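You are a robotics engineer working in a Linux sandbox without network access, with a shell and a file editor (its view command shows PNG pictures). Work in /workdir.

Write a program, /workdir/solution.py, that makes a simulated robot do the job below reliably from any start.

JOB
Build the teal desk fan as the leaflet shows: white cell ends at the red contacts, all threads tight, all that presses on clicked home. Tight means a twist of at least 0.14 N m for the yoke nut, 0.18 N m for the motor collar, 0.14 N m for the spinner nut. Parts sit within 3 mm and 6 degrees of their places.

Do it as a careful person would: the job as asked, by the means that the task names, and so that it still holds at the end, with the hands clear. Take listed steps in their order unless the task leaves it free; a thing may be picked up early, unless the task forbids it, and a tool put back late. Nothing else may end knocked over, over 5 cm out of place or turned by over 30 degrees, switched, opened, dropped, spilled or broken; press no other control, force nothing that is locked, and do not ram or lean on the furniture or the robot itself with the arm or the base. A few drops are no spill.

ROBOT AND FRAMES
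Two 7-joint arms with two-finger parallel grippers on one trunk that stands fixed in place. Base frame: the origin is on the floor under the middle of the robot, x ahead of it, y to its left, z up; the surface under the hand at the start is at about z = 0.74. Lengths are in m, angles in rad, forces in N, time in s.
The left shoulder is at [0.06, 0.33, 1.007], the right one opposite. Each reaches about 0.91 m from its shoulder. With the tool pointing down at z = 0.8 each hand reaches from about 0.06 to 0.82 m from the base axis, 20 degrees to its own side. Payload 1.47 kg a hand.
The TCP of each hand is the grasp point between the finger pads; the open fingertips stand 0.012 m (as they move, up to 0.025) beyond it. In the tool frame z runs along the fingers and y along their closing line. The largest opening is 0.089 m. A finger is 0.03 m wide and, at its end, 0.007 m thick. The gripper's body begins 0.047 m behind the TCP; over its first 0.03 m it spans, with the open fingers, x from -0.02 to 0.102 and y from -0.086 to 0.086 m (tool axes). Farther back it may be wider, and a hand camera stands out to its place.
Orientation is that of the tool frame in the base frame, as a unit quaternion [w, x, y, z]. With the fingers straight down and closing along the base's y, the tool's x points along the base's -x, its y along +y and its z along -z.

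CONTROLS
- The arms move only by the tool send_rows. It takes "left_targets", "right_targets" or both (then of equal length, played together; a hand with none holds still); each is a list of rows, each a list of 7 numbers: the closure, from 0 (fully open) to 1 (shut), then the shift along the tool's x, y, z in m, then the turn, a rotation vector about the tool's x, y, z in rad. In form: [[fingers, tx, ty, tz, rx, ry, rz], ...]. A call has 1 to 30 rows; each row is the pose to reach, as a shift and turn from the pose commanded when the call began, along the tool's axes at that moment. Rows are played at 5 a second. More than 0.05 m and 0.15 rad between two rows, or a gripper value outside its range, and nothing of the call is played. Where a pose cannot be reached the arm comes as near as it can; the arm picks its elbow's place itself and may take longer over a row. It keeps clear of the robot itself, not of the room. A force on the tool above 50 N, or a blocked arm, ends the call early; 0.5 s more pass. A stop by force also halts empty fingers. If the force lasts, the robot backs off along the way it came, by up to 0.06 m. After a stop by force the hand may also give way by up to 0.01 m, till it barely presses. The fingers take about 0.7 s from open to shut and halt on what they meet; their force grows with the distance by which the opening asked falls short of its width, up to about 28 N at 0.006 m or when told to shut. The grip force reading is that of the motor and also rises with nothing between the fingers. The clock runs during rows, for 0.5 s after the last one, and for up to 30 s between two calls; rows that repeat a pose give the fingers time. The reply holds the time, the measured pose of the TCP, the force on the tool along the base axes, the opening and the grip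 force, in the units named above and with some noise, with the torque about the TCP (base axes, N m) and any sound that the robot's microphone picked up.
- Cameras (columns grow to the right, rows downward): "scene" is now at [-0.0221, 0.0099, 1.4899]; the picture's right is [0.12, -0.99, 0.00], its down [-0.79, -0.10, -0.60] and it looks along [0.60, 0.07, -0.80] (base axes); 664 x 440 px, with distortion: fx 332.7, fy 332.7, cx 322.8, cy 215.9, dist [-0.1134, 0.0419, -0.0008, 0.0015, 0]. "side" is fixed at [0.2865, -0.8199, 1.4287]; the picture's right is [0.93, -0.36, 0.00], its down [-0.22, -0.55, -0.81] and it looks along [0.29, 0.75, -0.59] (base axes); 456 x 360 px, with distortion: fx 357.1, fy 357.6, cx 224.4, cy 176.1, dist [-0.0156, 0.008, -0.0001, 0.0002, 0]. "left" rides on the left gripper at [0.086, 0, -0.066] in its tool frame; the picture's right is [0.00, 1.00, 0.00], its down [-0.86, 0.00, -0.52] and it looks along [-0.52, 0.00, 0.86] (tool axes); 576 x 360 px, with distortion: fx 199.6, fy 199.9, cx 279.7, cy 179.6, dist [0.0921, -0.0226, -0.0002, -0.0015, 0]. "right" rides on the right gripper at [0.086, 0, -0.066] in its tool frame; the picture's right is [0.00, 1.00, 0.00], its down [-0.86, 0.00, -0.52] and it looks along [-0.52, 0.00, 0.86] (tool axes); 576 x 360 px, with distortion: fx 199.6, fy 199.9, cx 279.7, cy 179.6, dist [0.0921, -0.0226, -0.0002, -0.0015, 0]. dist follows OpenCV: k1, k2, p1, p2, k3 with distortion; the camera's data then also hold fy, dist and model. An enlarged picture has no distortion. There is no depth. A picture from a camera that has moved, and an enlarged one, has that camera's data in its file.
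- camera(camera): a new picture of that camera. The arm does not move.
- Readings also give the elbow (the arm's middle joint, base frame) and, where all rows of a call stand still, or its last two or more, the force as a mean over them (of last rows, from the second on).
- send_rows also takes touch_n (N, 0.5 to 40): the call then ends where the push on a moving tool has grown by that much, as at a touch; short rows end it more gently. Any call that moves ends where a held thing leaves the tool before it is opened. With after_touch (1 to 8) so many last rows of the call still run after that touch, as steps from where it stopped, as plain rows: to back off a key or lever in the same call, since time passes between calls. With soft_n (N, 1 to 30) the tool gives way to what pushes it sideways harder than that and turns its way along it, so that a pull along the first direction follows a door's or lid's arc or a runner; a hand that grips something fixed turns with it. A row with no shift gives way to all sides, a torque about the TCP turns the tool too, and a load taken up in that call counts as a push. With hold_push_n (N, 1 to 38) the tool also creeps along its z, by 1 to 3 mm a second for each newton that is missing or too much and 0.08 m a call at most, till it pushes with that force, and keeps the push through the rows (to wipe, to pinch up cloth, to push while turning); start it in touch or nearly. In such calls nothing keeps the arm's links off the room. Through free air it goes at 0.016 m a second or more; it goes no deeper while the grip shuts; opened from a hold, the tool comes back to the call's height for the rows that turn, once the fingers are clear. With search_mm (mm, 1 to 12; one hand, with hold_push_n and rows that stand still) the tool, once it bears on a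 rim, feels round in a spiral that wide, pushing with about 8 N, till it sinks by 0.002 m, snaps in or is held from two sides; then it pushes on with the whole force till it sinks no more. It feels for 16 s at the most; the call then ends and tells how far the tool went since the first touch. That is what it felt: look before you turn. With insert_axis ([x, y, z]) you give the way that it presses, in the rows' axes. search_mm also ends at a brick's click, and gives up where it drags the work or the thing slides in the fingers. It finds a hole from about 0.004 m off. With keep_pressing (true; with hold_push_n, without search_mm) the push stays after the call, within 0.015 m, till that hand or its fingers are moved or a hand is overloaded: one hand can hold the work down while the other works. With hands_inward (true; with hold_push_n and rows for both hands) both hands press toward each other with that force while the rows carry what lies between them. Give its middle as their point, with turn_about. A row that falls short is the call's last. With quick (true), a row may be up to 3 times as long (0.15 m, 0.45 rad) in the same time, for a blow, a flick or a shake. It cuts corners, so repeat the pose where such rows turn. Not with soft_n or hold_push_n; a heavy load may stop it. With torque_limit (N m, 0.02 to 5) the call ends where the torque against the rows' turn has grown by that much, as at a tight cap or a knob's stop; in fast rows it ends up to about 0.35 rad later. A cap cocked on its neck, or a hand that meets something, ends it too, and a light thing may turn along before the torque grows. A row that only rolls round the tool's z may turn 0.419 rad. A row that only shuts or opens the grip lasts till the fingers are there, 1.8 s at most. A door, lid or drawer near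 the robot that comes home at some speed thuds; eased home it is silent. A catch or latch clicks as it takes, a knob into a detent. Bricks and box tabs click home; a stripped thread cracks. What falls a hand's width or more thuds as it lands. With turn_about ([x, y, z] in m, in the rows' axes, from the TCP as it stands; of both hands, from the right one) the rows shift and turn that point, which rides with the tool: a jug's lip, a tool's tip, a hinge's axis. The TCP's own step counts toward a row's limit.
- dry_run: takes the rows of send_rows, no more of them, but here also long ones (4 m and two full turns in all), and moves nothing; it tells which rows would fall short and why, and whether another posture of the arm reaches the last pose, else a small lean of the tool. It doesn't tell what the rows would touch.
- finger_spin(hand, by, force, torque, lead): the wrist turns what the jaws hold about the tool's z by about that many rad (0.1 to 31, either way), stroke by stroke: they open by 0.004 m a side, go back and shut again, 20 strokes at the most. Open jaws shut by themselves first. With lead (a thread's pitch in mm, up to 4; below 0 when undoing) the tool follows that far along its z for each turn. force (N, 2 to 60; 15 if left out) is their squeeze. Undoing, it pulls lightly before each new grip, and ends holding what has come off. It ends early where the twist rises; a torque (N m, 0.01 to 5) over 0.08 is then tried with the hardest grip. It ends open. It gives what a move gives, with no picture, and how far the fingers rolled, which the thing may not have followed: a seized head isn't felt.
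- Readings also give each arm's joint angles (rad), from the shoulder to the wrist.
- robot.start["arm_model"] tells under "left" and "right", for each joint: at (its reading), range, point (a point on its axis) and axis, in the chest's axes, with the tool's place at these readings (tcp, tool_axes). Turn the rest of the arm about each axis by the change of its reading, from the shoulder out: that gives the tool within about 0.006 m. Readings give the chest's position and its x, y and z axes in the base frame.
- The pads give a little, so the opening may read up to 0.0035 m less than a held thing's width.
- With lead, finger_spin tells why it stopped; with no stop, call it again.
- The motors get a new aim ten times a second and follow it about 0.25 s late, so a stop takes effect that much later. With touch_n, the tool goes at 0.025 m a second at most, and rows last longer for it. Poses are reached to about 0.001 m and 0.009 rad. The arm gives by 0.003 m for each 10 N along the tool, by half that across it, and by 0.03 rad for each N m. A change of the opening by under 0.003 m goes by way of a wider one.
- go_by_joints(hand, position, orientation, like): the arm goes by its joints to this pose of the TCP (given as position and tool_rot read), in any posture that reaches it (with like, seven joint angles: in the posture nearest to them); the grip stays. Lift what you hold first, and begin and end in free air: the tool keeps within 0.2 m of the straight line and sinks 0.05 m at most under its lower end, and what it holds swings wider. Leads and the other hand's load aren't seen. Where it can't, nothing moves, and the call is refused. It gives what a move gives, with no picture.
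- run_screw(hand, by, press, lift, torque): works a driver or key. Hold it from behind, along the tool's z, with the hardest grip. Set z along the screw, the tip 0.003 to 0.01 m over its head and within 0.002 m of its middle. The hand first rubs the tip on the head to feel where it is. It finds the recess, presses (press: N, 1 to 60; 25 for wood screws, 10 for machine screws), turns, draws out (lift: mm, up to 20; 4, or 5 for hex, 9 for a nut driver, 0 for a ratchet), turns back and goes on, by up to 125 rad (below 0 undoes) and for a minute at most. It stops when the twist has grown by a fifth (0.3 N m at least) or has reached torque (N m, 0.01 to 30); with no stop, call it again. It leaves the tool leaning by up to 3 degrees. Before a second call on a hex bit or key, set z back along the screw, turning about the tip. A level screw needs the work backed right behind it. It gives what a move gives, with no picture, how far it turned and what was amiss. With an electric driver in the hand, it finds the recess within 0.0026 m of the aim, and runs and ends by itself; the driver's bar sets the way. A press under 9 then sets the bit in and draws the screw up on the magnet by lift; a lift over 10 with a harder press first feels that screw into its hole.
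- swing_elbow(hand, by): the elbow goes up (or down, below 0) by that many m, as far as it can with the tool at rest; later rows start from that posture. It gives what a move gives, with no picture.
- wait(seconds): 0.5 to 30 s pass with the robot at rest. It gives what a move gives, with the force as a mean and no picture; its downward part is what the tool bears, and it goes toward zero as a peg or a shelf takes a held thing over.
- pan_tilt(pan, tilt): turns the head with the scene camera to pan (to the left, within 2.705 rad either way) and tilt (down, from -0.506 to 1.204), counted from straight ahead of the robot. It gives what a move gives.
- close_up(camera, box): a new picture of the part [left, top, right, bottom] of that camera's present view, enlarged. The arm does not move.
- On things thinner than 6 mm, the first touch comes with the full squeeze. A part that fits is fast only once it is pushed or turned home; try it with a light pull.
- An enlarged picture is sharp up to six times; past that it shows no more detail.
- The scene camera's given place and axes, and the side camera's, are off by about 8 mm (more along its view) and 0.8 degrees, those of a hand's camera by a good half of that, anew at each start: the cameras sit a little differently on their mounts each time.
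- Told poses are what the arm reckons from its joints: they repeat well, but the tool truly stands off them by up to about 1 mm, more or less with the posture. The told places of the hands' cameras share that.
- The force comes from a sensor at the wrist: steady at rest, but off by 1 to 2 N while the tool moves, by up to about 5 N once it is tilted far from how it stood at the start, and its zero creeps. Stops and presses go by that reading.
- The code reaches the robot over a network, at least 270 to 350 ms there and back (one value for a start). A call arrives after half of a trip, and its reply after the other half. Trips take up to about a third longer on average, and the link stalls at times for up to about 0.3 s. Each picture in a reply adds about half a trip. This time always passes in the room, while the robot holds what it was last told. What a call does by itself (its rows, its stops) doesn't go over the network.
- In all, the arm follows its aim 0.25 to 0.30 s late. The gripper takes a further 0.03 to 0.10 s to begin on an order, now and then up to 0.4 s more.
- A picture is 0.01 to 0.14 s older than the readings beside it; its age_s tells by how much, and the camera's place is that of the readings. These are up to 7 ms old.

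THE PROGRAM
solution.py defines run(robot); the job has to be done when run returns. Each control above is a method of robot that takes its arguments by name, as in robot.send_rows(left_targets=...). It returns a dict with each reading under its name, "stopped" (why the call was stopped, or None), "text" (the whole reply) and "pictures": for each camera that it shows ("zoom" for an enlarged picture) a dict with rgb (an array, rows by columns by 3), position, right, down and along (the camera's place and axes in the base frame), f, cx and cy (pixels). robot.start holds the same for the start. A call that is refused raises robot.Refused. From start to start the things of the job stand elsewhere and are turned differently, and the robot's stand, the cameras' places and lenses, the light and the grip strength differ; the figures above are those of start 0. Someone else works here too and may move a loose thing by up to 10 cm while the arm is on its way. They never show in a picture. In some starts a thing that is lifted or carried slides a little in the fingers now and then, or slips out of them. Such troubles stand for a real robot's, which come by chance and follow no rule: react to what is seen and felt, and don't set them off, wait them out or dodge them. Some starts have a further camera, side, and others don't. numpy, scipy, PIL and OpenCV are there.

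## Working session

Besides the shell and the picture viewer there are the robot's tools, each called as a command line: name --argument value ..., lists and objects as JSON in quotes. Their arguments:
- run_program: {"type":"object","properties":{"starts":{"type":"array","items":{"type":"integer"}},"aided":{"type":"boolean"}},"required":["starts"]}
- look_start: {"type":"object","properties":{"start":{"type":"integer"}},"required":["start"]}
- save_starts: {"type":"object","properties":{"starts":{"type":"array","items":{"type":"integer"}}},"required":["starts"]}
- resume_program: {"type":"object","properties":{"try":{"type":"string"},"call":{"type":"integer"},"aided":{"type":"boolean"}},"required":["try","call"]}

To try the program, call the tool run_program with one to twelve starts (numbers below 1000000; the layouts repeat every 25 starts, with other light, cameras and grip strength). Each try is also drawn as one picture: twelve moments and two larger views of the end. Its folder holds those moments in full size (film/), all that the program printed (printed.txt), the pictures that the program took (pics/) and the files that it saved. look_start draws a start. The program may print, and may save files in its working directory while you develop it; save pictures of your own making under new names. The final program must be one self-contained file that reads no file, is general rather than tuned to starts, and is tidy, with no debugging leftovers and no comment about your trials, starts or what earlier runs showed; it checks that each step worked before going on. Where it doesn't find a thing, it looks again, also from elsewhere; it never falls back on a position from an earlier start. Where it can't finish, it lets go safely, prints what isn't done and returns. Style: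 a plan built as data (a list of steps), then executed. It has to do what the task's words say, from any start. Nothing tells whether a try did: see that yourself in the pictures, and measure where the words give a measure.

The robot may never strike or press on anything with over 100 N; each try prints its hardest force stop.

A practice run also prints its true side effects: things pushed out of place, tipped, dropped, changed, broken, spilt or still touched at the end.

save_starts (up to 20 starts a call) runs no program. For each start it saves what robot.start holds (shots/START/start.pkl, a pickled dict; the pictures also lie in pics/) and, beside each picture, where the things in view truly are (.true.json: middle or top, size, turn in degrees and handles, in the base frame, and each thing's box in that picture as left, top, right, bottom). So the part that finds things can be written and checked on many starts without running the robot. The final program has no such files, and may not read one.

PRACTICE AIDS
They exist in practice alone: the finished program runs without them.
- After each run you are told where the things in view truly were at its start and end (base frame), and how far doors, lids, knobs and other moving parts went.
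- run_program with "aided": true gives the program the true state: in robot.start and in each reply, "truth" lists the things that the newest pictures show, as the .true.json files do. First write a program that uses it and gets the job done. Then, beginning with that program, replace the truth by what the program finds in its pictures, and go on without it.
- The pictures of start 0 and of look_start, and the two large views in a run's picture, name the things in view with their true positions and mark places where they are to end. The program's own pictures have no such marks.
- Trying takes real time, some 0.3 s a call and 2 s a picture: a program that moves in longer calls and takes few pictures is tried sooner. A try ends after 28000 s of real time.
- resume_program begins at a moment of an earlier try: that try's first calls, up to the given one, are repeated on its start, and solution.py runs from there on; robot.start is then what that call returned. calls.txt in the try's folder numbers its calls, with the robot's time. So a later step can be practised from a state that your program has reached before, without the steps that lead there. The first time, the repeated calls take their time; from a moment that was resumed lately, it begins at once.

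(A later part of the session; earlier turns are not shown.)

```bash
cd /workdir/runs; sed -n '/STEP 6/,$p' 025_start58/log.txt | cut -c1-170 | head -30; echo; sed -n '/STEP 1 /,$p' 025_start53/log.txt | cut -c1-150 | head -50; cat ../dev/mont.py ../dev/show.py
```

```text
[147 243s] === STEP 6 dial board 
[148 243s] leaflet  0.19 [16.38 -5.67  0.    0.    0.   32.43] #41
[151 247s] spot board 0.94 #42
[153 250s] last look board 0.82 1.00 [ 0.   -0.14  0.    0.    0.    3.72] #43
[155 255s] shut board 5.60 49.70 [-0.8  0.8 -1. ] None 
[156 258s] TROUBLE the fingers did not get the board 
[157 258s] leaflet  0.69 [ 13.81   3.5    0.     0.     0.   -57.  ] #44
[159 259s] spot board 0.95 #45
[159 259s] spot board 0.96 #46
[159 259s] TROUBLE the board cannot be reached 
[160 259s] leaflet  0.68 [-0.17  0.06  0.    0.    0.   -0.24] #47
[160 259s] TROUBLE the board cannot be reached 
[161 259s] leaflet  0.69 [-0.06  0.    0.    0.    0.    0.11] #48
[161 259s] TROUBLE the board cannot be reached 
[162 259s] leaflet  0.69 [-0.05 -0.    0.    0.    0.    0.04] #49
[162 259s] TROUBLE the board cannot be reached 
[163 259s] leaflet  0.68 [ 0.12  0.02  0.    0.    0.   -0.09] #50
[163 259s] TROUBLE the board cannot be reached 
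[164 259s] leaflet  0.68 [ 0.   -0.01  0.    0.    0.   -0.03] #51
[164 259s] TROUBLE the board cannot be reached 
[165 259s] leaflet  0.68 [-0.   -0.    0.    0.    0.   -0.03] #52
[165 259s] TROUBLE the board cannot be reached 
[166 259s] leaflet  0.69 [-0.06 -0.01  0.    0.    0.   -0.01] #53
[166 259s] TROUBLE the board cannot be reached 
[167 259s] leaflet  0.69 [-0.   -0.01  0.    0.    0.    0.14] #54
[167 259s] TROUBLE the board cannot be reached 
[168 268s] CHECKPOINT 99 call 168 real 412 

[10 9s] === STEP 1 base 
[18 50s] spot base 0.84 #1
[18 50s] spot base 0.81 #2
[18 50s] spot base 0.83 #3
[18 50s] spot base 0.80 #4
[18 50s] calibrate right 0.79 [-0.4   1.35 -0.37 -5.41  3.76 -5.29] 
[19 50s] spot shell 0.60 #5
[19 50s] spot collar 0.95 #6
[19 50s] spot spinner 0.94 #7
[19 50s] spot nut 0.59 #8
[19 50s] spot knob1 0.99 #9
[19 50s] spot knob2 0.97 #10
[19 50s] site [0.35 0.   0.74] ['shell'] 
[28 72s] spot base 0.70 #11
[28 72s] spot base 0.68 #12
[28 72s] spot base 0.63 #13
[28 72s] spot base 0.68 #14
[28 72s] calibrate left 0.52 [  1.2    2.85 -10.55  -0.13  -5.56   2.2 ] 
[29 72s] spot nut 0.88 #15
[29 72s] spot weight1 0.97 #16
[31 80s] spot shell 0.78 #17
[31 80s] spot impeller 0.67 #18
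[33 86s] last look shell 0.59 0.86 [-0.3   1.24  0.    0.    0.    0.07] #19
[35 90s] shut shell 7.20 8.00 [-0.1 -0.3  0.3] None 
[40 96s] held shell firm 0.77 0.85 0.88 0.87 [-1.76 -0.59  1.57  0.44  0.95  1.22] #20
[42 101s] set down [ 0.5   0.16 -1.57] [ 0.1 -0.3 -0.1] 
[46 106s] spot base 0.79 #21
[46 106s] spot rack 0.81 #22
[48 111s] last look base 0.47 0.93 [ 0.22  0.3   0.    0.    0.   -7.62] #23
[50 115s] shut base 73.30 73.30 [-0.5  0.3  1.5] None 
[52 118s] TROUBLE the base has slipped out of the fingers 
[60 123s] candidate base 0.77 [ 0.49 -0.04  0.75] 0.00 
[64 131s] VIEWS base [ 0.49 -0.04  0.74] 0.12 #24
[64 131s] on mat base 0.50 [ 0.48 -0.05  0.75] 0.00 #25
[64 131s] on mat base 0.46 [ 0.49 -0.04  0.75] 0.00 #26
[64 131s] on mat base 0.41 [ 0.48 -0.02  0.75] 0.00 #27
[64 131s] on things base 0.49 0.33 1.00 [ 0.49 -0.04  0.76] 0.53 #28
[64 131s] candidate base 0.53 [ 0.49 -0.04  0.75] 0.00 
[64 131s] candidate base 0.49 [ 0.52 -0.04  0.75] 0.00 
[69 164s] VIEWS base [0.35 0.   0.74] 0.12 #29
[69 164s] on mat base 0.30 [ 0.46 -0.04  0.75] 0.00 #30
[69 164s] on mat base 0.27 [ 0.46 -0.03  0.75] 0.00 #31
[69 164s] on mat base 0.27 [ 0.44 -0.01  0.75] 0.00 #32
[69 164s] on things base 0.50 0.40 0.52 [ 0.47 -0.04  0.78] 0.27 #33
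[73 176s] VIEWS base [0.71 0.19 0.74] 0.12 #34
[73 176s] on mat base 0.28 [0.71 0.21 0.75] 0.00 #35
[73 176s] on mat base 0.28 [0.71 0.21 0.75] 0.00 #36
[73 176s] on mat base 0.27 [0.73 0.21 0.75] 0.00 #37
[73 176s] on things base 0.43 0.32 0.78 [0.71 0.19 0.73] 0.59 #38
[77 191s] VIEWS base [0.57 0.47 0.74] 0.12 #39
import sys,cv2,numpy as np
# usage: mont.py out cols scale files...
out,cols,scale=sys.argv[1],int(sys.argv[2]),float(sys.argv[3])
ims=[cv2.imread(f) for f in sys.argv[4:]]
names=[f.split('/')[-1][:-4] for f in sys.argv[4:]]
ims=[cv2.resize(i,None,fx=scale,fy=scale,interpolation=cv2.INTER_AREA if scale<1 else cv2.INTER_CUBIC) for i in ims]
h=max(i.shape[0] for i in ims);w=max(i.shape[1] for i in ims)
rows=(len(ims)+cols-1)//cols
M=np.zeros((rows*h,cols*w,3),np.uint8)
for k,i in enumerate(ims):
    i=i.copy();cv2.putText(i,names[k],(3,12),0,0.4,(0,255,255),1)
    M[k//cols*h:k//cols*h+i.shape[0],k%cols*w:k%cols*w+i.shape[1]]=i
cv2.imwrite(out,M)
import sys,pickle,cv2,numpy as np
def mont(ims,cols,out,scale=1):
    ims=[cv2.resize(i,None,fx=scale,fy=scale,interpolation=cv2.INTER_AREA if scale<1 else cv2.INTER_CUBIC) if scale!=1 else i for i in ims]
    h=max(i.shape[0] for i in ims);w=max(i.shape[1] for i in ims)
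    rows=(len(ims)+cols-1)//cols
    M=np.zeros((rows*h,min(cols,len(ims))*w,3),np.uint8)
    for k,i in enumerate(ims): M[k//cols*h:k//cols*h+i.shape[0],k%cols*w:k%cols*w+i.shape[1]]=i
    cv2.imwrite(out,M)
def lab(i,t):
    i=np.ascontiguousarray(i);cv2.putText(i,str(t),(3,13),0,0.45,(0,255,255),1);return i
if __name__=='__main__':
    S=pickle.load(open(sys.argv[1],'rb'));tags=sys.argv[2].split(',')
    mont([lab(s[2]['rgb'][:,109:467,::-1],f'{k} {s[0]}') for k,s in enumerate(S) if s[0] in tags],int(sys.argv[3]),'/workdir/v/a.png')
```

```bash
cd /workdir/runs; python ../dev/mont.py /workdir/v/a.png 3 0.6 025_start58/fits/04[1-6]_*.jpg; python ../dev/mont.py /workdir/v/b.png 3 0.6 025_start53/fits/024_views_base_*.jpg 025_start53/fits/02[58]_*.jpg 025_start53/fits/01[1-2]_*.jpg; grep -A3 "^\[15[2-6]\]" 025_start58/replies.txt | cut -c1-260 | grep -v "^--" | head -20
```

```text
[152] send_rows {'touch_n': 7} [(2, [0.1552, -0.0003, -0.0017, 0.0268, -0.006, 0.0, 0.0076])]
clock: 250.5
left_position: [0.27, 0.3301, 1.22]
left_tool_rot: [-0.001, 1.0, 0.0, 0.001]
[153] close_up {'camera': 'right', 'box': [183, 120, 391, 297]} []
2.07 times; it has an f, cx and cy of its own
[154] send_rows {'touch_n': 7} [(1, [0.1552, -0.0, 0.0, 0.0268, 0.0, -0.0, -0.0])]
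clock: 253.1
left_position: [0.27, 0.3301, 1.22]
left_tool_rot: [-0.001, 1.0, 0.0, 0.001]
[155] send_rows {} [(1, [1.0, 0.0, 0.0, 0.0, 0.0, 0.0, 0.0])]
clock: 255.1
left_position: [0.27, 0.3301, 1.22]
left_tool_rot: [-0.001, 1.0, 0.0, 0.001]
[156] send_rows {} [(4, [0.0, 0.0, -0.0, -0.0538, 0.0, -0.0, -0.0])]
clock: 257.6
left_position: [0.27, 0.3301, 1.22]
left_tool_rot: [-0.001, 1.0, 0.0, 0.001]
```

View /workdir/v/a.png

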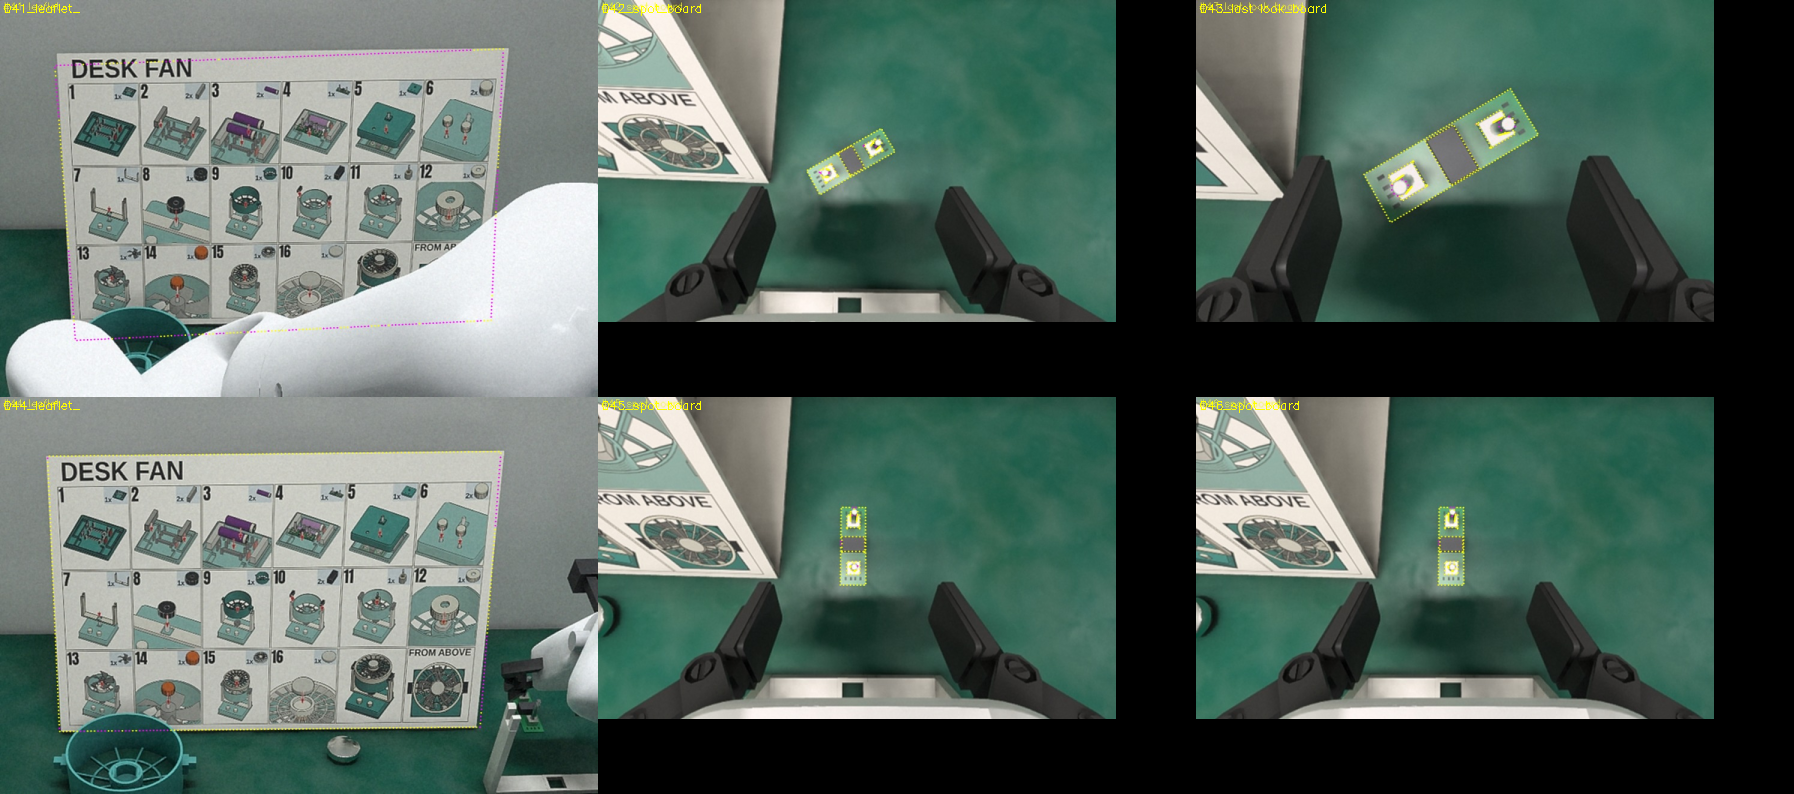

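View /workdir/v/b.png

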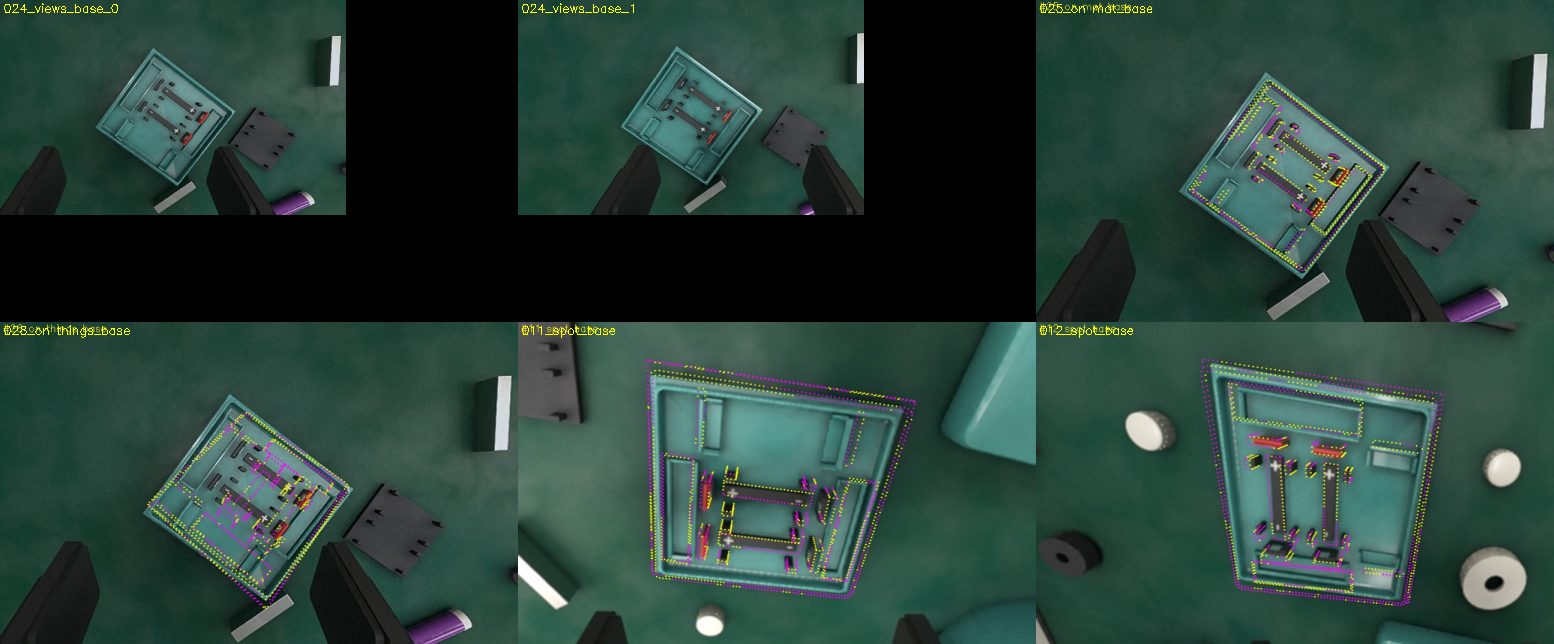

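```bash
cd /workdir/runs; sed -n '/STEP 2 /,$p' 025_start51/log.txt | grep -v "press\|candidate" | cut -c1-150 | head -70
```

```text
[42 104s] === STEP 2 weight 
[44 106s] spot weight1 0.96 #18
[46 109s] last look weight1 0.74 1.00 [ 0.22 -0.32  0.    0.    0.   -1.95] #19
[48 113s] shut weight1 64.10 64.00 [-0.6 -0.1  0.8] None 
[51 119s] INJECTED DROP weight1 0.05 [-49.76  -5.2   38.8 ] 
[52 121s] TROUBLE the weight1 has slipped out of the fingers 
[64 136s] VIEWS weight1 [ 0.67 -0.41  0.74] 0.06 #20
[64 136s] on mat weight1 0.43 [ 0.71 -0.4   0.75] 1.57 #21
[64 136s] on mat weight1 0.38 [ 0.7  -0.41  0.75] 0.00 #22
[64 136s] on mat weight1 0.41 [ 0.71 -0.42  0.75] 1.57 #23
[64 136s] on things weight1 0.94 0.87 0.77 [ 0.7  -0.41  0.75] 0.26 #24
[64 136s] on things weight1 0.94 0.88 0.86 [ 0.7  -0.39  0.73] 1.72 #25
[64 136s] spot weight2 0.81 #26
[66 146s] spot weight2 0.12 #27
[66 146s] spot weight2 0.14 #28
[66 146s] TROUBLE the weight2 is not where it was seen 
[77 161s] VIEWS weight2 [ 0.71 -0.49  0.74] 0.06 #29
[77 161s] on mat weight2 1.00 [ 0.71 -0.49  0.75] 0.00 #30
[77 161s] spot weight2 0.98 #31
[77 161s] spot weight1 0.11 #32
[79 166s] spot weight2 1.00 #33
[81 170s] last look weight2 0.78 1.00 [ 0.29 -0.39  0.    0.    0.    0.57] #34
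[83 174s] shut weight2 12.00 12.00 [0.2 0.1 0.3] None 
[85 178s] TROUBLE the weight2 has slipped out of the fingers 
[97 193s] VIEWS weight2 [ 0.58 -0.45  0.74] 0.06 #35
[97 193s] on mat weight2 0.99 [ 0.58 -0.45  0.75] 0.00 #36
[97 193s] spot weight2 0.93 #37
[99 196s] spot weight2 0.94 #38
[99 196s] spot clip2 0.28 #39
[101 199s] last look weight2 0.59 1.00 [0.13 0.42 0.   0.   0.   5.57] #40
[103 203s] shut weight2 64.10 64.00 [-0.3 -0.2  2.5] None 
[107 208s] held weight2 firm 0.94 0.94 0.94 [-0.02  0.52 -0.4   0.42 -0.26 -3.56] #41
[108 208s] locate base 0.64 0.60 [  1.5    0.25   0.     0.     0.   -11.07] 0.84 #42
[110 213s] lower [ 0.78  0.91 16.6 ] [ 0.2 -0.1 -1.3] [] stopped in row 5 (right hand): the force on the tool changed by as much as was asked; the com
[122 226s] height 15.70 
[122 226s] NOT HOME 15.70 [] 
[125 228s] held weight2 SWUNG 0.49 0.53 0.83 [  0.25  -0.22  -1.96   3.71 -98.85 -37.06] #43
[126 228s] locate base 0.65 0.61 [-0.05  0.19  0.    0.    0.   -0.82] 0.83 #44
[128 233s] lower [ 0.82  0.81 18.16] [ 0.5 -0.1  0.4] [] stopped in row 3 (right hand): the force on the tool changed by as much as was asked; the com
[141 247s] height 17.06 
[141 247s] NOT HOME 17.06 [] 
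[144 249s] held weight2 firm 0.72 0.76 0.84 [ 0.19  0.03 -0.69 -0.06  0.44  1.98] #45
[145 249s] locate base 0.65 0.66 [-0.26  0.16  0.    0.    0.   -0.82] 0.88 #46
[147 254s] lower [ 0.85  1.06 17.76] [0.5 0.4 0.2] [] stopped in row 3 (right hand): the force on the tool changed by as much as was asked; the comman
[156 264s] height 17.56 
[156 264s] NOT HOME 17.56 [] 
[159 266s] held weight2 firm 0.76 0.76 0.84 [ 0.09 -0.03 -0.24  0.21  2.09 -0.83] #47
[160 266s] locate base 0.64 0.65 [ 0.09  0.2   0.    0.    0.   -2.71] 0.89 #48
[162 270s] lower [ 0.89  0.93 17.81] [0.7 0.5 0.6] [] stopped in row 4 (right hand): the force on the tool changed by as much as was asked; the comman
[172 281s] height 17.61 
[172 281s] NOT HOME 17.61 [] 
[173 282s] TROUBLE the weight2 does not go home 
[176 286s] held weight2 SWUNG 0.41 0.49 0.90 [ -0.49  -0.08  -0.13   1.05 -87.05   1.45] #49
[178 289s] set down [ 0.32 -0.22  2.13] [ 0.2 -0.1  0.1] 
[182 294s] spot weight2 0.93 #50
[182 294s] spot knob2 0.15 #51
[184 297s] last look weight2 0.60 1.00 [-0.06  0.3   0.    0.    0.    7.43] #52
[186 301s] shut weight2 64.10 64.00 [-0.8 -0.3  2.4] None 
[190 305s] held weight2 firm 0.91 0.91 0.91 [-0.29  0.48 -0.54  0.11 -0.16  0.29] #53
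[191 305s] locate base 0.66 0.60 [-0.26  0.46  0.    0.    0.   -2.4 ] 0.84 #54
[193 310s] lower [ 2.09  2.41 15.94] [ 0.1  0.  -1.2] [] stopped in row 5 (right hand): the force on the tool changed by as much as was asked; the com
[207 325s] height 14.94 
[207 325s] NOT HOME 14.94 [] 
[210 328s] held weight2 SWUNG 0.44 0.47 0.79 [   0.68   -0.15   -2.41    3.36 -161.35  -41.14] #55
[211 328s] locate base 0.64 0.62 [ 0.3   0.35  0.    0.    0.   -0.63] 0.83 #56
[213 332s] lower [ 1.23  1.71 18.62] [ 0.5 -0.2  0.8] [] stopped in row 3 (right hand): the force on the tool changed by as much as was asked; the com
[222 342s] height 18.42 
[222 342s] NOT HOME 18.42 [] 
[223 343s] TROUBLE the weight2 is not held so that it can be put in 
[226 348s] held weight2 firm 0.74 0.77 0.89 [ 0.22 -0.2  -0.11 -0.13 -3.9   1.88] #57
```

```bash
cd /workdir/runs; sed -n '/STEP 8 /,$p' 025_start54/log.txt | grep -v "press\|candidate" | cut -c1-150 | head -60
```

```text
[187 307s] === STEP 8 knob 
[190 310s] spot knob2 0.98 #51
[190 310s] spot clip2 0.29 #52
[192 314s] last look knob2 0.86 1.00 [0.02 0.02 0.   0.   0.   0.  ] #53
[194 317s] shut knob2 20.10 20.00 [ 0.3  0.1 -0.8] None 
[197 322s] INJECTED DROP knob2 0.04 [ 21.38 -35.07  50.2 ] 
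[198 325s] TROUBLE the knob2 has slipped out of the fingers 
[210 339s] VIEWS knob2 [ 0.84 -0.25  0.74] 0.04 #54
[210 339s] on mat knob2 0.67 [ 0.87 -0.23  0.75] 1.57 #55
[210 339s] spot knob2 0.48 #56
[210 339s] on mat knob2 0.56 [ 0.84 -0.25  0.75] 0.00 #57
[210 339s] on mat knob2 0.59 [ 0.88 -0.23  0.75] 3.14 #58
[214 343s] VIEWS knob2 [ 0.82 -0.52  0.74] 0.04 #59
[218 347s] VIEWS knob2 [ 0.82 -0.42  0.74] 0.04 #60
[218 347s] on mat knob2 0.38 [ 0.83 -0.38  0.75] 1.57 #61
[218 347s] on mat knob2 0.37 [ 0.83 -0.38  0.75] 1.57 #62
[218 347s] on mat knob2 0.33 [ 0.84 -0.38  0.75] 1.57 #63
[218 347s] on things knob2 0.79 0.47 0.96 [ 0.83 -0.38  0.76] 1.60 #64
[218 347s] spot cap 0.80 #65
[221 354s] spot knob1 0.92 #66
[221 354s] spot spinner 0.90 #67
[223 357s] last look knob1 0.78 1.00 [0.32 0.13 0.   0.   0.   0.  ] #68
[225 361s] shut knob1 20.10 20.00 [ 0.4  0.4 -0.4] None 
[229 367s] held knob1 firm 0.64 0.74 0.74 [-0.3   0.35  0.09 -0.06  0.16 -0.  ] #69
[230 367s] locate shell 0.90 0.92 [-0.16 -0.15  0.    0.    0.   -1.32] 0.98 #70
[232 373s] lower [-0.4   0.03  5.81] [-0.2 -0.5 -1.2] [] stopped in row 8 (right hand): the force on the tool changed by as much as was asked; the com
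[243 385s] height -0.49 
[247 389s] locate knob1 0.84 1.00 [ 0.37 -0.21  0.    0.    0.    0.  ] 0.00 #71
[247 389s] after knob1 [ -21.79  -41.63   28.      0.      0.   1570.8 ] ['snap'] 
[247 389s] CHECKPOINT 9 call 247 real 576 
[247 389s] === STEP 9 knob 
[251 396s] spot knob2 0.79 #72
[253 399s] triangulate knob2 0.63 [ 834.66 -372.58  749.39] 1.56 #73
[255 401s] leaflet  0.50 [-14.84   0.96   0.     0.     0.     6.7 ] #74
[257 406s] spot cap 0.81 #75
[259 409s] last look cap 0.91 0.86 [-0.18 -0.24  0.    0.    0.    0.  ] #76
[261 413s] shut cap 37.60 38.00 [ 0.5  0.1 -0.6] None 
[267 422s] held cap firm 0.69 0.68 0.70 [-0.12  0.17 -0.26 -0.07 -0.37 -0.  ] #77
[269 426s] set down [-0.09  0.25  0.02] [ 0.8 -0.1 -0.4] 
[275 436s] spot knob2 0.10 #78
[275 436s] TROUBLE the knob2 is not where it was seen 
[287 451s] VIEWS knob2 [ 0.56 -0.36  0.74] 0.04 #79
[287 451s] on things knob2 0.76 0.56 0.75 [ 0.59 -0.38  0.75] 2.15 #80
[287 451s] spot cap 0.78 #81
[288 451s] leaflet  0.59 [ -6.54  -0.25   0.     0.     0.   -30.88] #82
[291 465s] spot cap 0.75 #83
[291 465s] spot cap 0.86 #84
[293 469s] last look cap 0.54 1.00 [-0.69  0.22  0.    0.    0.    0.  ] #85
[295 473s] shut cap 37.60 38.30 [ 0.9  0.3 -0.2] None 
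[300 478s] held cap SUNK 0.20 0.56 0.74 [ 0.12 -0.57  3.6   0.08  0.18 -0.  ] #86
[302 482s] set down [-0.12 -0.13 -3.69] [ 0.4  0.1 -0.2] 
[308 491s] spot knob2 0.05 #87
[308 491s] TROUBLE the knob2 is not where it was seen 
[319 505s] VIEWS knob2 [ 0.82 -0.42  0.74] 0.04 #88
[324 511s] VIEWS knob2 [ 0.71 -0.39  0.74] 0.04 #89
[324 511s] on mat knob2 0.40 [ 0.75 -0.37  0.75] 1.57 #90
[324 511s] on mat knob2 0.25 [ 0.75 -0.37  0.75] 0.00 #91
[324 511s] on mat knob2 0.29 [ 0.74 -0.36  0.75] 1.57 #92
[324 511s] on things knob2 0.87 0.76 1.00 [ 0.76 -0.39  0.76] 1.41 #93
[325 511s] leaflet  0.59 [-0.07 -0.12  0.    0.    0.   -0.14] #94
```

```bash
cd /workdir/runs; sed -n '/STEP 10 /,/STEP 15/p' 025_start56/log.txt | grep -v "press\|candidate\|stroke\|spot" | cut -c1-170 | head -70
```

```text
[250 402s] === STEP 10 yoke 
[254 410s] last look yoke 0.68 1.00 [ 0.1  -0.48  0.    0.    0.   -3.67] #71
[256 415s] shut yoke 8.10 8.00 [-0.9 -0.1  0.7] None 
[259 420s] held yoke firm 0.74 0.74 0.79 [ 1.36  0.26 -0.82  2.48 -4.6   3.97] #72
[260 420s] locate shell 0.55 0.69 [-0.4  -1.12  0.    0.    0.   -8.28] 1.52 #73
[262 428s] lower [ 0.17 -0.26  2.92] [-0.5 -0.3 -0.1] [] None 
[268 434s] height 0.32 
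[272 439s] locate yoke 0.72 0.95 [  0.43  -0.36   0.     0.     0.   -12.77] 0.94 #74
[272 439s] after yoke [  0.43  13.64  27.3    0.     0.   -12.77] [] 
[272 439s] CHECKPOINT 11 call 272 real 625 
[272 439s] === STEP 11 yoke nut 
[276 445s] last look nut 0.85 1.00 [-0.07 -0.23  0.    0.    0.    0.  ] #76
[278 449s] shut nut 29.90 30.00 [-0.8 -0.2  0.6] None 
[283 455s] held nut firm 0.80 0.79 0.82 [-0.01  0.19 -0.41 -0.26 -4.35  0.  ] #77
[284 455s] locate shell 0.81 0.52 [0.28 1.02 0.   0.   0.   9.5 ] 1.20 #78
[286 462s] lower [0.1  0.28 9.91] [-0.8 -0.1  0.3] [] None 
[292 468s] height 8.01 
[337 599s] tighten 0.21 0.26 -0.10 -0.11 29.60 [] stopped in row 9 (right hand): the torque grew by the amount asked; the commanded pose is now the measured one 
[341 603s] locate nut 0.83 1.00 [ 0.02 -0.64  0.    0.    0.    0.  ] 0.00 #79
[341 603s] after nut [   0.41   14.5    32.9     0.      0.   2420.8 ] [] 
[341 603s] CHECKPOINT 12 call 341 real 802 
[341 603s] === STEP 12 drum 
[347 614s] last look drum 0.75 0.87 [ 0.41 -0.26  0.    0.    0.   -0.53] #81
[349 620s] shut drum 38.00 38.00 [-0.3  0.3  0.5] None 
[353 624s] held drum firm 0.78 0.79 0.81 0.81 [ 0.05  1.02 -0.93  2.2  -3.6  -0.13] #82
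[354 624s] locate yoke 0.81 0.84 [-0.94  1.21  0.    0.    0.   -5.79] 0.63 #83
[356 634s] lower [0.24 0.16 2.54] [-0.2  0.1 -0.3] [] None 
[361 639s] height 1.04 
[365 644s] locate drum 0.73 0.93 [-0.88  0.55  0.    0.    0.   -1.83] 2.73 #84
[365 644s] after drum [-0.88  0.55 65.8   0.    0.   -1.83] [] 
[365 644s] CHECKPOINT 13 call 365 real 844 
[365 644s] === STEP 13 clip 
[370 652s] last look clip2 0.88 1.00 [-0.39  0.19  0.    0.    0.   38.03] #86
[372 656s] shut clip2 31.20 31.00 [-0.5 -0.5  0.4] None 
[376 662s] held clip2 firm 0.87 0.89 0.89 [-0.83  0.14 -0.03  0.49 -1.66 -7.75] #87
[377 662s] locate yoke 0.82 0.42 [-0.2  -0.87  0.    0.    0.   -6.29] 2.05 #88
[379 668s] lower [0.61 0.68 4.63] [-0.6 -0.6  1.5] [] stopped in row 7 (right hand): the force on the tool changed by as much as was asked; the commanded pose now lies on
[384 673s] height -0.47 
[388 677s] locate clip2 0.84 1.00 [-0.95 -0.41  0.    0.    0.   22.02] 2.88 #89
[388 677s] after clip2 [  -75.05     0.41   105.5     -0.      -0.   -3119.58] ['snap'] 
[388 677s] CHECKPOINT 14 call 388 real 884 
[388 677s] === STEP 14 clip 
[393 685s] last look clip1 0.89 1.00 [-0.2  -0.08  0.    0.    0.   -0.61] #91
[395 688s] shut clip1 30.70 31.00 [-0.6 -0.5  0.6] None 
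[399 693s] held clip1 firm 0.85 0.85 0.90 [-0.13  0.12  0.25  0.23 -5.15 -3.6 ] #92
[400 693s] locate yoke 0.78 0.30 [-0.75  0.55  0.    0.    0.    8.93] 1.63 #93
[402 698s] lower [0.2  0.36 4.65] [-0.3 -0.5  1.5] [] stopped in row 7 (right hand): the force on the tool changed by as much as was asked; the commanded pose now lies on
[408 704s] height 3.85 
[408 704s] NOT HOME 3.85 [] 
[411 707s] held clip1 firm 0.87 0.87 0.92 [-0.1   0.01  0.08  0.15 -5.12 -2.47] #94
[412 707s] locate yoke 0.78 0.30 [-0.02 -0.06  0.    0.    0.    6.36] 1.60 #95
[414 712s] lower [0.35 0.35 4.38] [-0.1 -0.4  1.5] [] stopped in row 7 (right hand): the force on the tool changed by as much as was asked; the commanded pose now lies on
[420 718s] height 3.78 
[420 718s] NOT HOME 3.78 [] 
[423 720s] held clip1 firm 0.89 0.89 0.93 [-0.    0.01 -0.01  0.09 -4.94 -1.37] #96
[424 720s] locate yoke 0.77 0.30 [ 0.1  -0.24  0.    0.    0.    4.49] 1.59 #97
[426 726s] lower [0.24 0.54 4.48] [-0.4  0.   1.2] [] stopped in row 7 (right hand): the force on the tool changed by as much as was asked; the commanded pose now lies on
[432 732s] height 3.78 
[432 732s] NOT HOME 3.78 [] 
[435 734s] held clip1 firm 0.90 0.90 0.93 [ 0.04  0.01 -0.07  0.07 -4.67 -0.69] #98
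[436 734s] locate yoke 0.79 0.30 [-0.25  0.33  0.    0.    0.    4.4 ] 1.57 #99
[438 740s] lower [0.06 0.73 4.45] [-0.2  0.   1.7] [] stopped in row 7 (right hand): the force on the tool changed by as much as was asked; the commanded pose now lies on
[444 746s] height 3.55 
[444 746s] NOT HOME 3.55 [] 
[445 747s] TROUBLE the clip1 does not go home 
[448 751s] held clip1 firm 0.85 0.86 0.94 [ 0.07  0.11 -0.13  0.04  4.31 -0.91] #100
[450 755s] set down [-0.01  0.52 -0.52] [-0.4  0.   1. ] 
[456 762s] last look clip1 0.91 1.00 [-0.23  0.38  0.    0.    0.   -0.15] #102
[458 766s] shut clip1 30.70 31.00 [-0.1  0.   1. ] None 
[462 770s] held clip1 firm 0.87 0.87 0.92 [-0.16  0.1   0.17  0.29 -5.22 -5.37] #103
```

View /workdir/runs/025_start56/film.png

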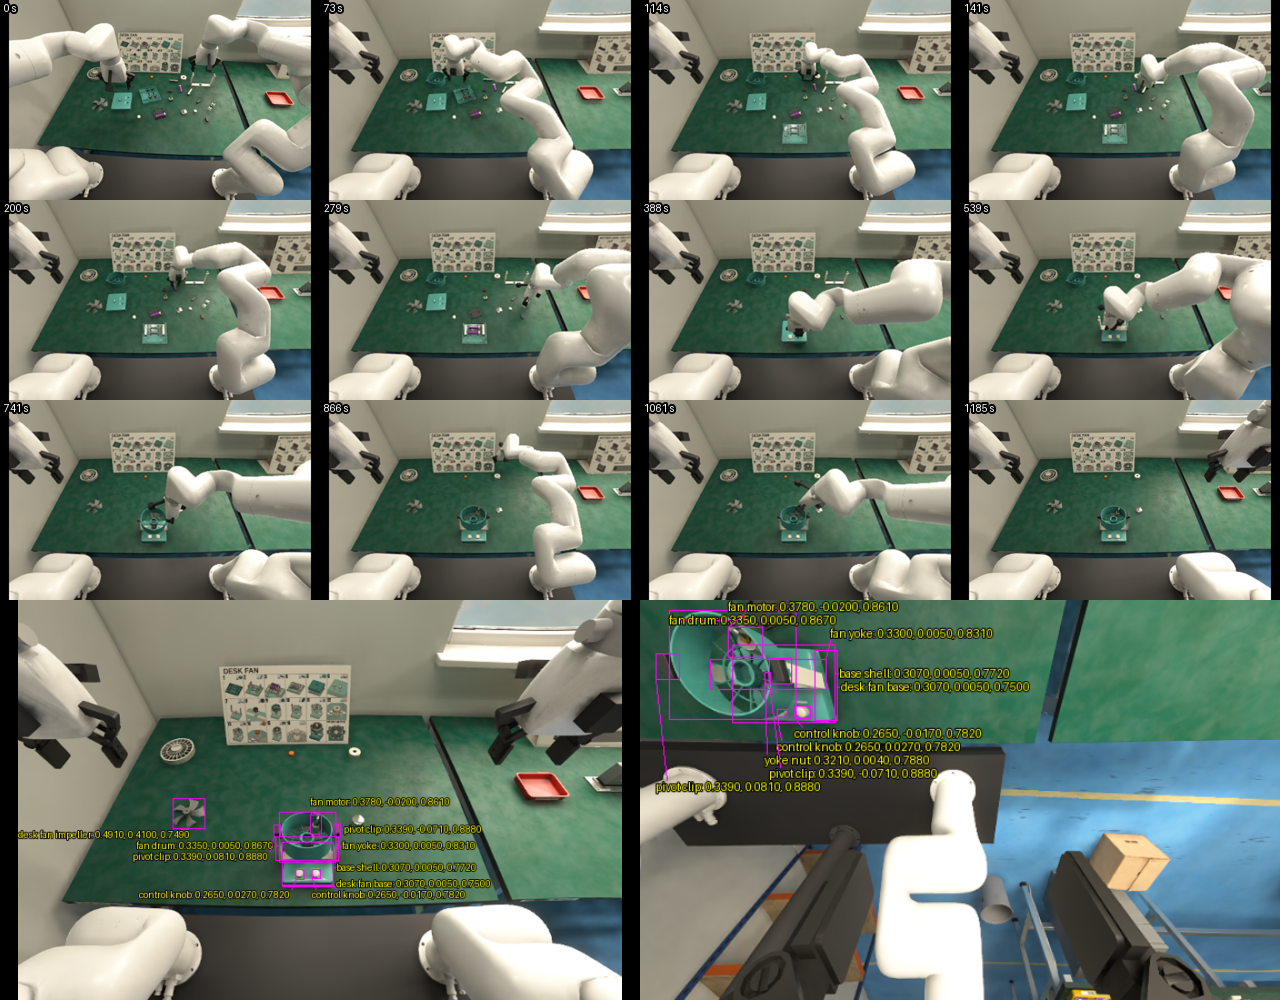

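```bash
cd /workdir/runs; for r in 56 62 71 72; do echo == $r; sed -n '/STEP 12 /,/STEP 15/p' 025_start$r/log.txt | grep "STEP\|height\|locate\|after\|held\|lower" | cut -c1-100 | sed 's/stopped.*//' ; done | cut -c1-110 | grep -v "STEP\|after drum" | awk '{$1="";$2="";print}' | tail -118
```

```text
  lower [0.38 0.1 4.88] [-0.1 0.4 0.3] []
  height 4.18
  held clip2 firm 0.78 0.78 0.88 [-0.32 -0.07 0.39 0.02 0.29 -0.19] #95
  held clip2 firm 0.87 0.90 0.94 [-1.82 0.82 0.33 0.24 -3.14 -5.33] #98
  locate yoke 0.81 0.30 [ 0.6 -0.34 0. 0. 0. 2.84] 1.52 #99
  lower [0.53 0.47 4.46] [-0.1 0.4 0.6] []
  height 3.76
  held clip2 firm 0.92 0.88 0.94 [ 0.06 0.22 -0.11 0.17 -3.68 -2.67] #100
  locate yoke 0.78 0.32 [-0.01 0.07 0. 0. 0. 1.57] 1.55 #101
  lower [0.5 0.01 4.47] [-0.1 0.7 0.9] []
  height 3.67
  held clip2 firm 0.92 0.92 0.94 [ 0.07 0.02 -0.09 0.1 -4.2 -1.36] #102
  locate yoke 0.80 0.31 [ 0.34 -0.53 0. 0. 0. 3.4 ] 1.53 #103
  lower [ 0.12 -0.07 4.37] [-0.1 0.6 0.7] []
  height 3.87
  held clip2 firm 0.94 0.94 0.95 [ 0.11 0.02 -0.15 0.05 -3.49 -0.52] #104
  locate yoke 0.80 0.31 [0.8 0.11 0. 0. 0. 3.22] 1.50 #105
  lower [0.5 0.11 4.92] [-0.4 0.9 0.9] []
  height 4.02
  held clip2 firm 0.77 0.77 0.89 [-0.27 -0.06 0.33 0.06 -0.86 -0.17] #106
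  held clip2 firm 0.85 0.87 0.90 [-0.93 0.88 0.39 0.33 -3.11 -6.45] #109
  locate yoke 0.80 0.32 [0.25 0.13 0. 0. 0. 5.8 ] 1.52 #110
  lower [0.18 0.09 4.31] [-0.3 0.5 1. ] []
  height 3.81
  held clip2 firm 0.92 0.91 0.94 [ 0.14 0.16 -0.16 0.14 -4.48 -2.54] #111
  locate yoke 0.79 0.32 [-0.3 -0.28 0. 0. 0. 6.96] 1.55 #112
  lower [0.49 0.31 4.47] [-0.4 0.4 0.7] []
  height 3.97
  held clip2 firm 0.92 0.91 0.95 [ 0.06 0.02 -0.09 0.05 -4.03 -0.77] #113
  locate yoke 0.79 0.32 [0.2 0.18 0. 0. 0. 5.2 ] 1.52 #114
  lower [-0.13 0.44 4.56] [-0.1 0.3 0.9] []
  height 3.96
  held clip2 firm 0.93 0.93 0.95 [ 0.04 0.01 -0.07 0.04 -3.75 -0.44] #115
  locate yoke 0.82 0.32 [ 0.09 -0.17 0. 0. 0. 3.52] 1.51 #116
  lower [ 0.12 -0.04 4.53] [-0.1 0.5 1. ] []
  height -0.27
  locate clip2 0.87 0.69 [ 0.4 -0.88 0. 0. 0. -5.17] 3.08 #117
  after clip2 [ -76.4 0.88 105.5 0. 0. 3136.43] ['snap']
  held clip1 firm 0.88 0.87 0.92 [-1.48 1.06 -0.46 0.62 -2.13 -9.65] #120
  locate yoke 0.82 0.42 [ 0.45 -0.71 0. 0. 0. -9.78] 2.75 #121
  lower [-0.18 0.6 5.16] [ 0. -0.1 0.8] []
  height 4.66
  held clip1 firm 0.92 0.90 0.92 [ 0.22 0.01 -0.21 0.33 -4.01 -4.72] #122
  locate yoke 0.82 0.42 [-0.01 -0.15 0. 0. 0. -5.28] 2.35 #123
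  lower [0.25 0.49 5.17] [0. 0. 1.1] []
  height 4.67
  held clip1 firm 0.92 0.93 0.94 [ 0.09 0.02 -0.04 0.12 -4.28 -1.53] #124
  locate yoke 0.83 0.42 [ 0.01 0.14 0. 0. 0. -4.8 ] 2.18 #125
  lower [-0.18 -0.15 2.41] [0.1 0.4 0. ] [] None
  height 0.51
  locate clip1 0.84 1.00 [-1.13 -0.59 0. 0. 0. -3.99] 2.91 #126
  after clip1 [ 74.87 -0.59 105.5 0. 0. -3.99] ['snap']
 
  held drum firm 0.82 0.82 0.82 0.82 [ 0.44 0.96 -0.87 1.34 -4.39 0.24] #99
  locate yoke 0.80 0.81 [-0.01 1.3 0. 0. 0. -1.95] 0.63 #100
  lower [-0.44 -0.06 2.57] [-0.5 -0.2 -0.6] [] None
  height 0.87
  locate drum 0.72 0.90 [-0.89 -0.56 0. 0. 0. -2.87] 5.92 #101
  held clip2 firm 0.90 0.91 0.92 [-0.45 0.08 -0.85 0.19 -2.98 -2.29] #104
  locate yoke 0.86 0.41 [-1. -0.93 0. 0. 0. -3.36] 2.72 #105
  lower [-0.19 -0.41 2.35] [ 0.3 0.2 -0.6] [] None
  height 0.75
  locate clip2 0.84 1.00 [-1.26 -0.28 0. 0. 0. -1.06] 3.15 #106
  after clip2 [ -74.74 0.28 105.5 0. 0. 3140.53] ['snap']
  held clip1 firm 0.86 0.87 0.90 [-0.65 -0.24 0.06 0.2 -4.78 -3.39] #109
  locate yoke 0.83 0.30 [-0.3 0.07 0. 0. 0. -0.25] 1.51 #110
  lower [0.62 0.51 4.64] [0.2 0.3 0.1] []
  height 3.94
  held clip1 firm 0.86 0.86 0.90 [-0.04 0. 0.02 0.11 -3.71 -1.46] #111
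  locate yoke 0.83 0.30 [-0.1 0.5 0. 0. 0. 0.15] 1.51 #112
  lower [0.32 0.44 4.73] [ 0.1 0.2 -0.1] []
  height 4.03
  held clip1 firm 0.88 0.88 0.89 [ 0.02 0.01 -0.04 0.07 -3.07 -0.64] #113
  locate yoke 0.82 0.31 [-0.44 0.04 0. 0. 0. 0.43] 1.51 #114
  lower [0.65 0.08 4.97] [0.1 0.3 0.2] []
  height 3.97
  held clip1 firm 0.87 0.86 0.90 [ 0.08 0.01 -0.1 0.04 -2.43 -0.41] #115
  locate yoke 0.83 0.31 [-0.26 0.36 0. 0. 0. -2.52] 1.48 #116
  lower [ 0.41 -0.06 4.77] [0.2 0.4 0.4] []
  height 4.07
  held clip1 firm 0.80 0.83 0.91 [ 0.03 -0.03 -0.02 0.01 0.71 0.23] #117
  held clip1 firm 0.92 0.92 0.92 [-0.26 0.07 -0.51 -0.21 -1.22 2.7 ] #120
  locate yoke 0.81 0.31 [ 0.36 -0.04 0. 0. 0. -1.69] 1.52 #121
  lower [0.5 0.29 5.71] [0.2 0.3 0.2] []
  height 5.01
  held clip1 firm 0.92 0.91 0.89 [ 0.02 0.01 -0.07 -0.05 -2.52 0.21] #122
  locate yoke 0.85 0.30 [-0.66 -0.19 0. 0. 0. 10.63] 1.47 #123
  lower [0.42 0.3 5.58] [-0.1 0.2 0.1] []
  height 5.08
  held clip1 firm 0.92 0.92 0.92 [ 0.03 0. -0.04 -0.03 -2.08 -0.16] #124
  locate yoke 0.82 0.31 [-0.38 0.31 0. 0. 0. 0.58] 1.48 #125
  lower [ 0.37 -0.01 5.81] [-0.1 0.1 0. ] []
  height 5.01
  held clip1 firm 0.92 0.92 0.92 [ 0.02 0. -0.03 -0.04 -1.58 -0.07] #126
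  locate yoke 0.83 0.31 [-0.16 0.21 0. 0. 0. 1.31] 1.46 #127
  lower [-0.24 -0.11 2.25] [ 0.3 0.1 -0.6] [] None
  height 0.65
  locate clip1 0.80 0.79 [ 1.28 0.39 0. 0. 0. -7.52] 3.39 #128
  after clip1 [ 77.28 0.39 105.5 0. 0. -7.52] ['snap']
 
  held drum firm 0.76 0.78 0.79 0.77 [ 0.42 0.9 -0.92 1.62 -5.7 0.59] #83
  locate yoke 0.72 0.87 [ 0.86 -1.32 0. 0. 0. -10.29] 0.74 #84
  lower [-0.29 -0.05 1.82] [-1.2 0.1 -0.4] [] None
  height 0.92
  locate drum 0.64 0.92 [-0.83 -0.09 0. 0. 0. -1.07] 3.92 #85
  held clip1 firm 0.90 0.90 0.93 [ 0.38 0.35 1.06 0.01 -4. -0.1 ] #88
  locate yoke 0.81 0.30 [ 0.39 1.85 0. 0. 0. -3.86] 1.54 #89
  lower [0.27 0.42 4.44] [ 0.2 -0.6 0. ] []
  height 0.74
  locate clip1 0.85 0.79 [ 0.76 0.52 0. 0. 0. -2.26] 3.31 #90
  after clip1 [ -76.76 -0.52 105.5 0. 0. 3139.34] ['snap']
  held clip2 firm 0.84 0.88 0.91 [-0.81 0.34 0.01 0.05 -0.33 -1.26] #93
  held clip2 firm 0.91 0.91 0.91 [-0.21 0.29 -0.17 -0.19 -4.48 3.39] #96
  locate yoke 0.87 0.38 [-0.54 0.05 0. 0. 0. -9.22] 2.79 #97
  lower [ 0.05 -0.13 2.17] [-0.1 -0.5 0.1] [] None
  height 0.37
  locate clip2 0.84 1.00 [-1.13 -0.33 0. 0. 0. 4.21] 2.89 #98
  after clip2 [ 74.87 -0.33 105.5 0. 0. 4.21] ['snap']
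```

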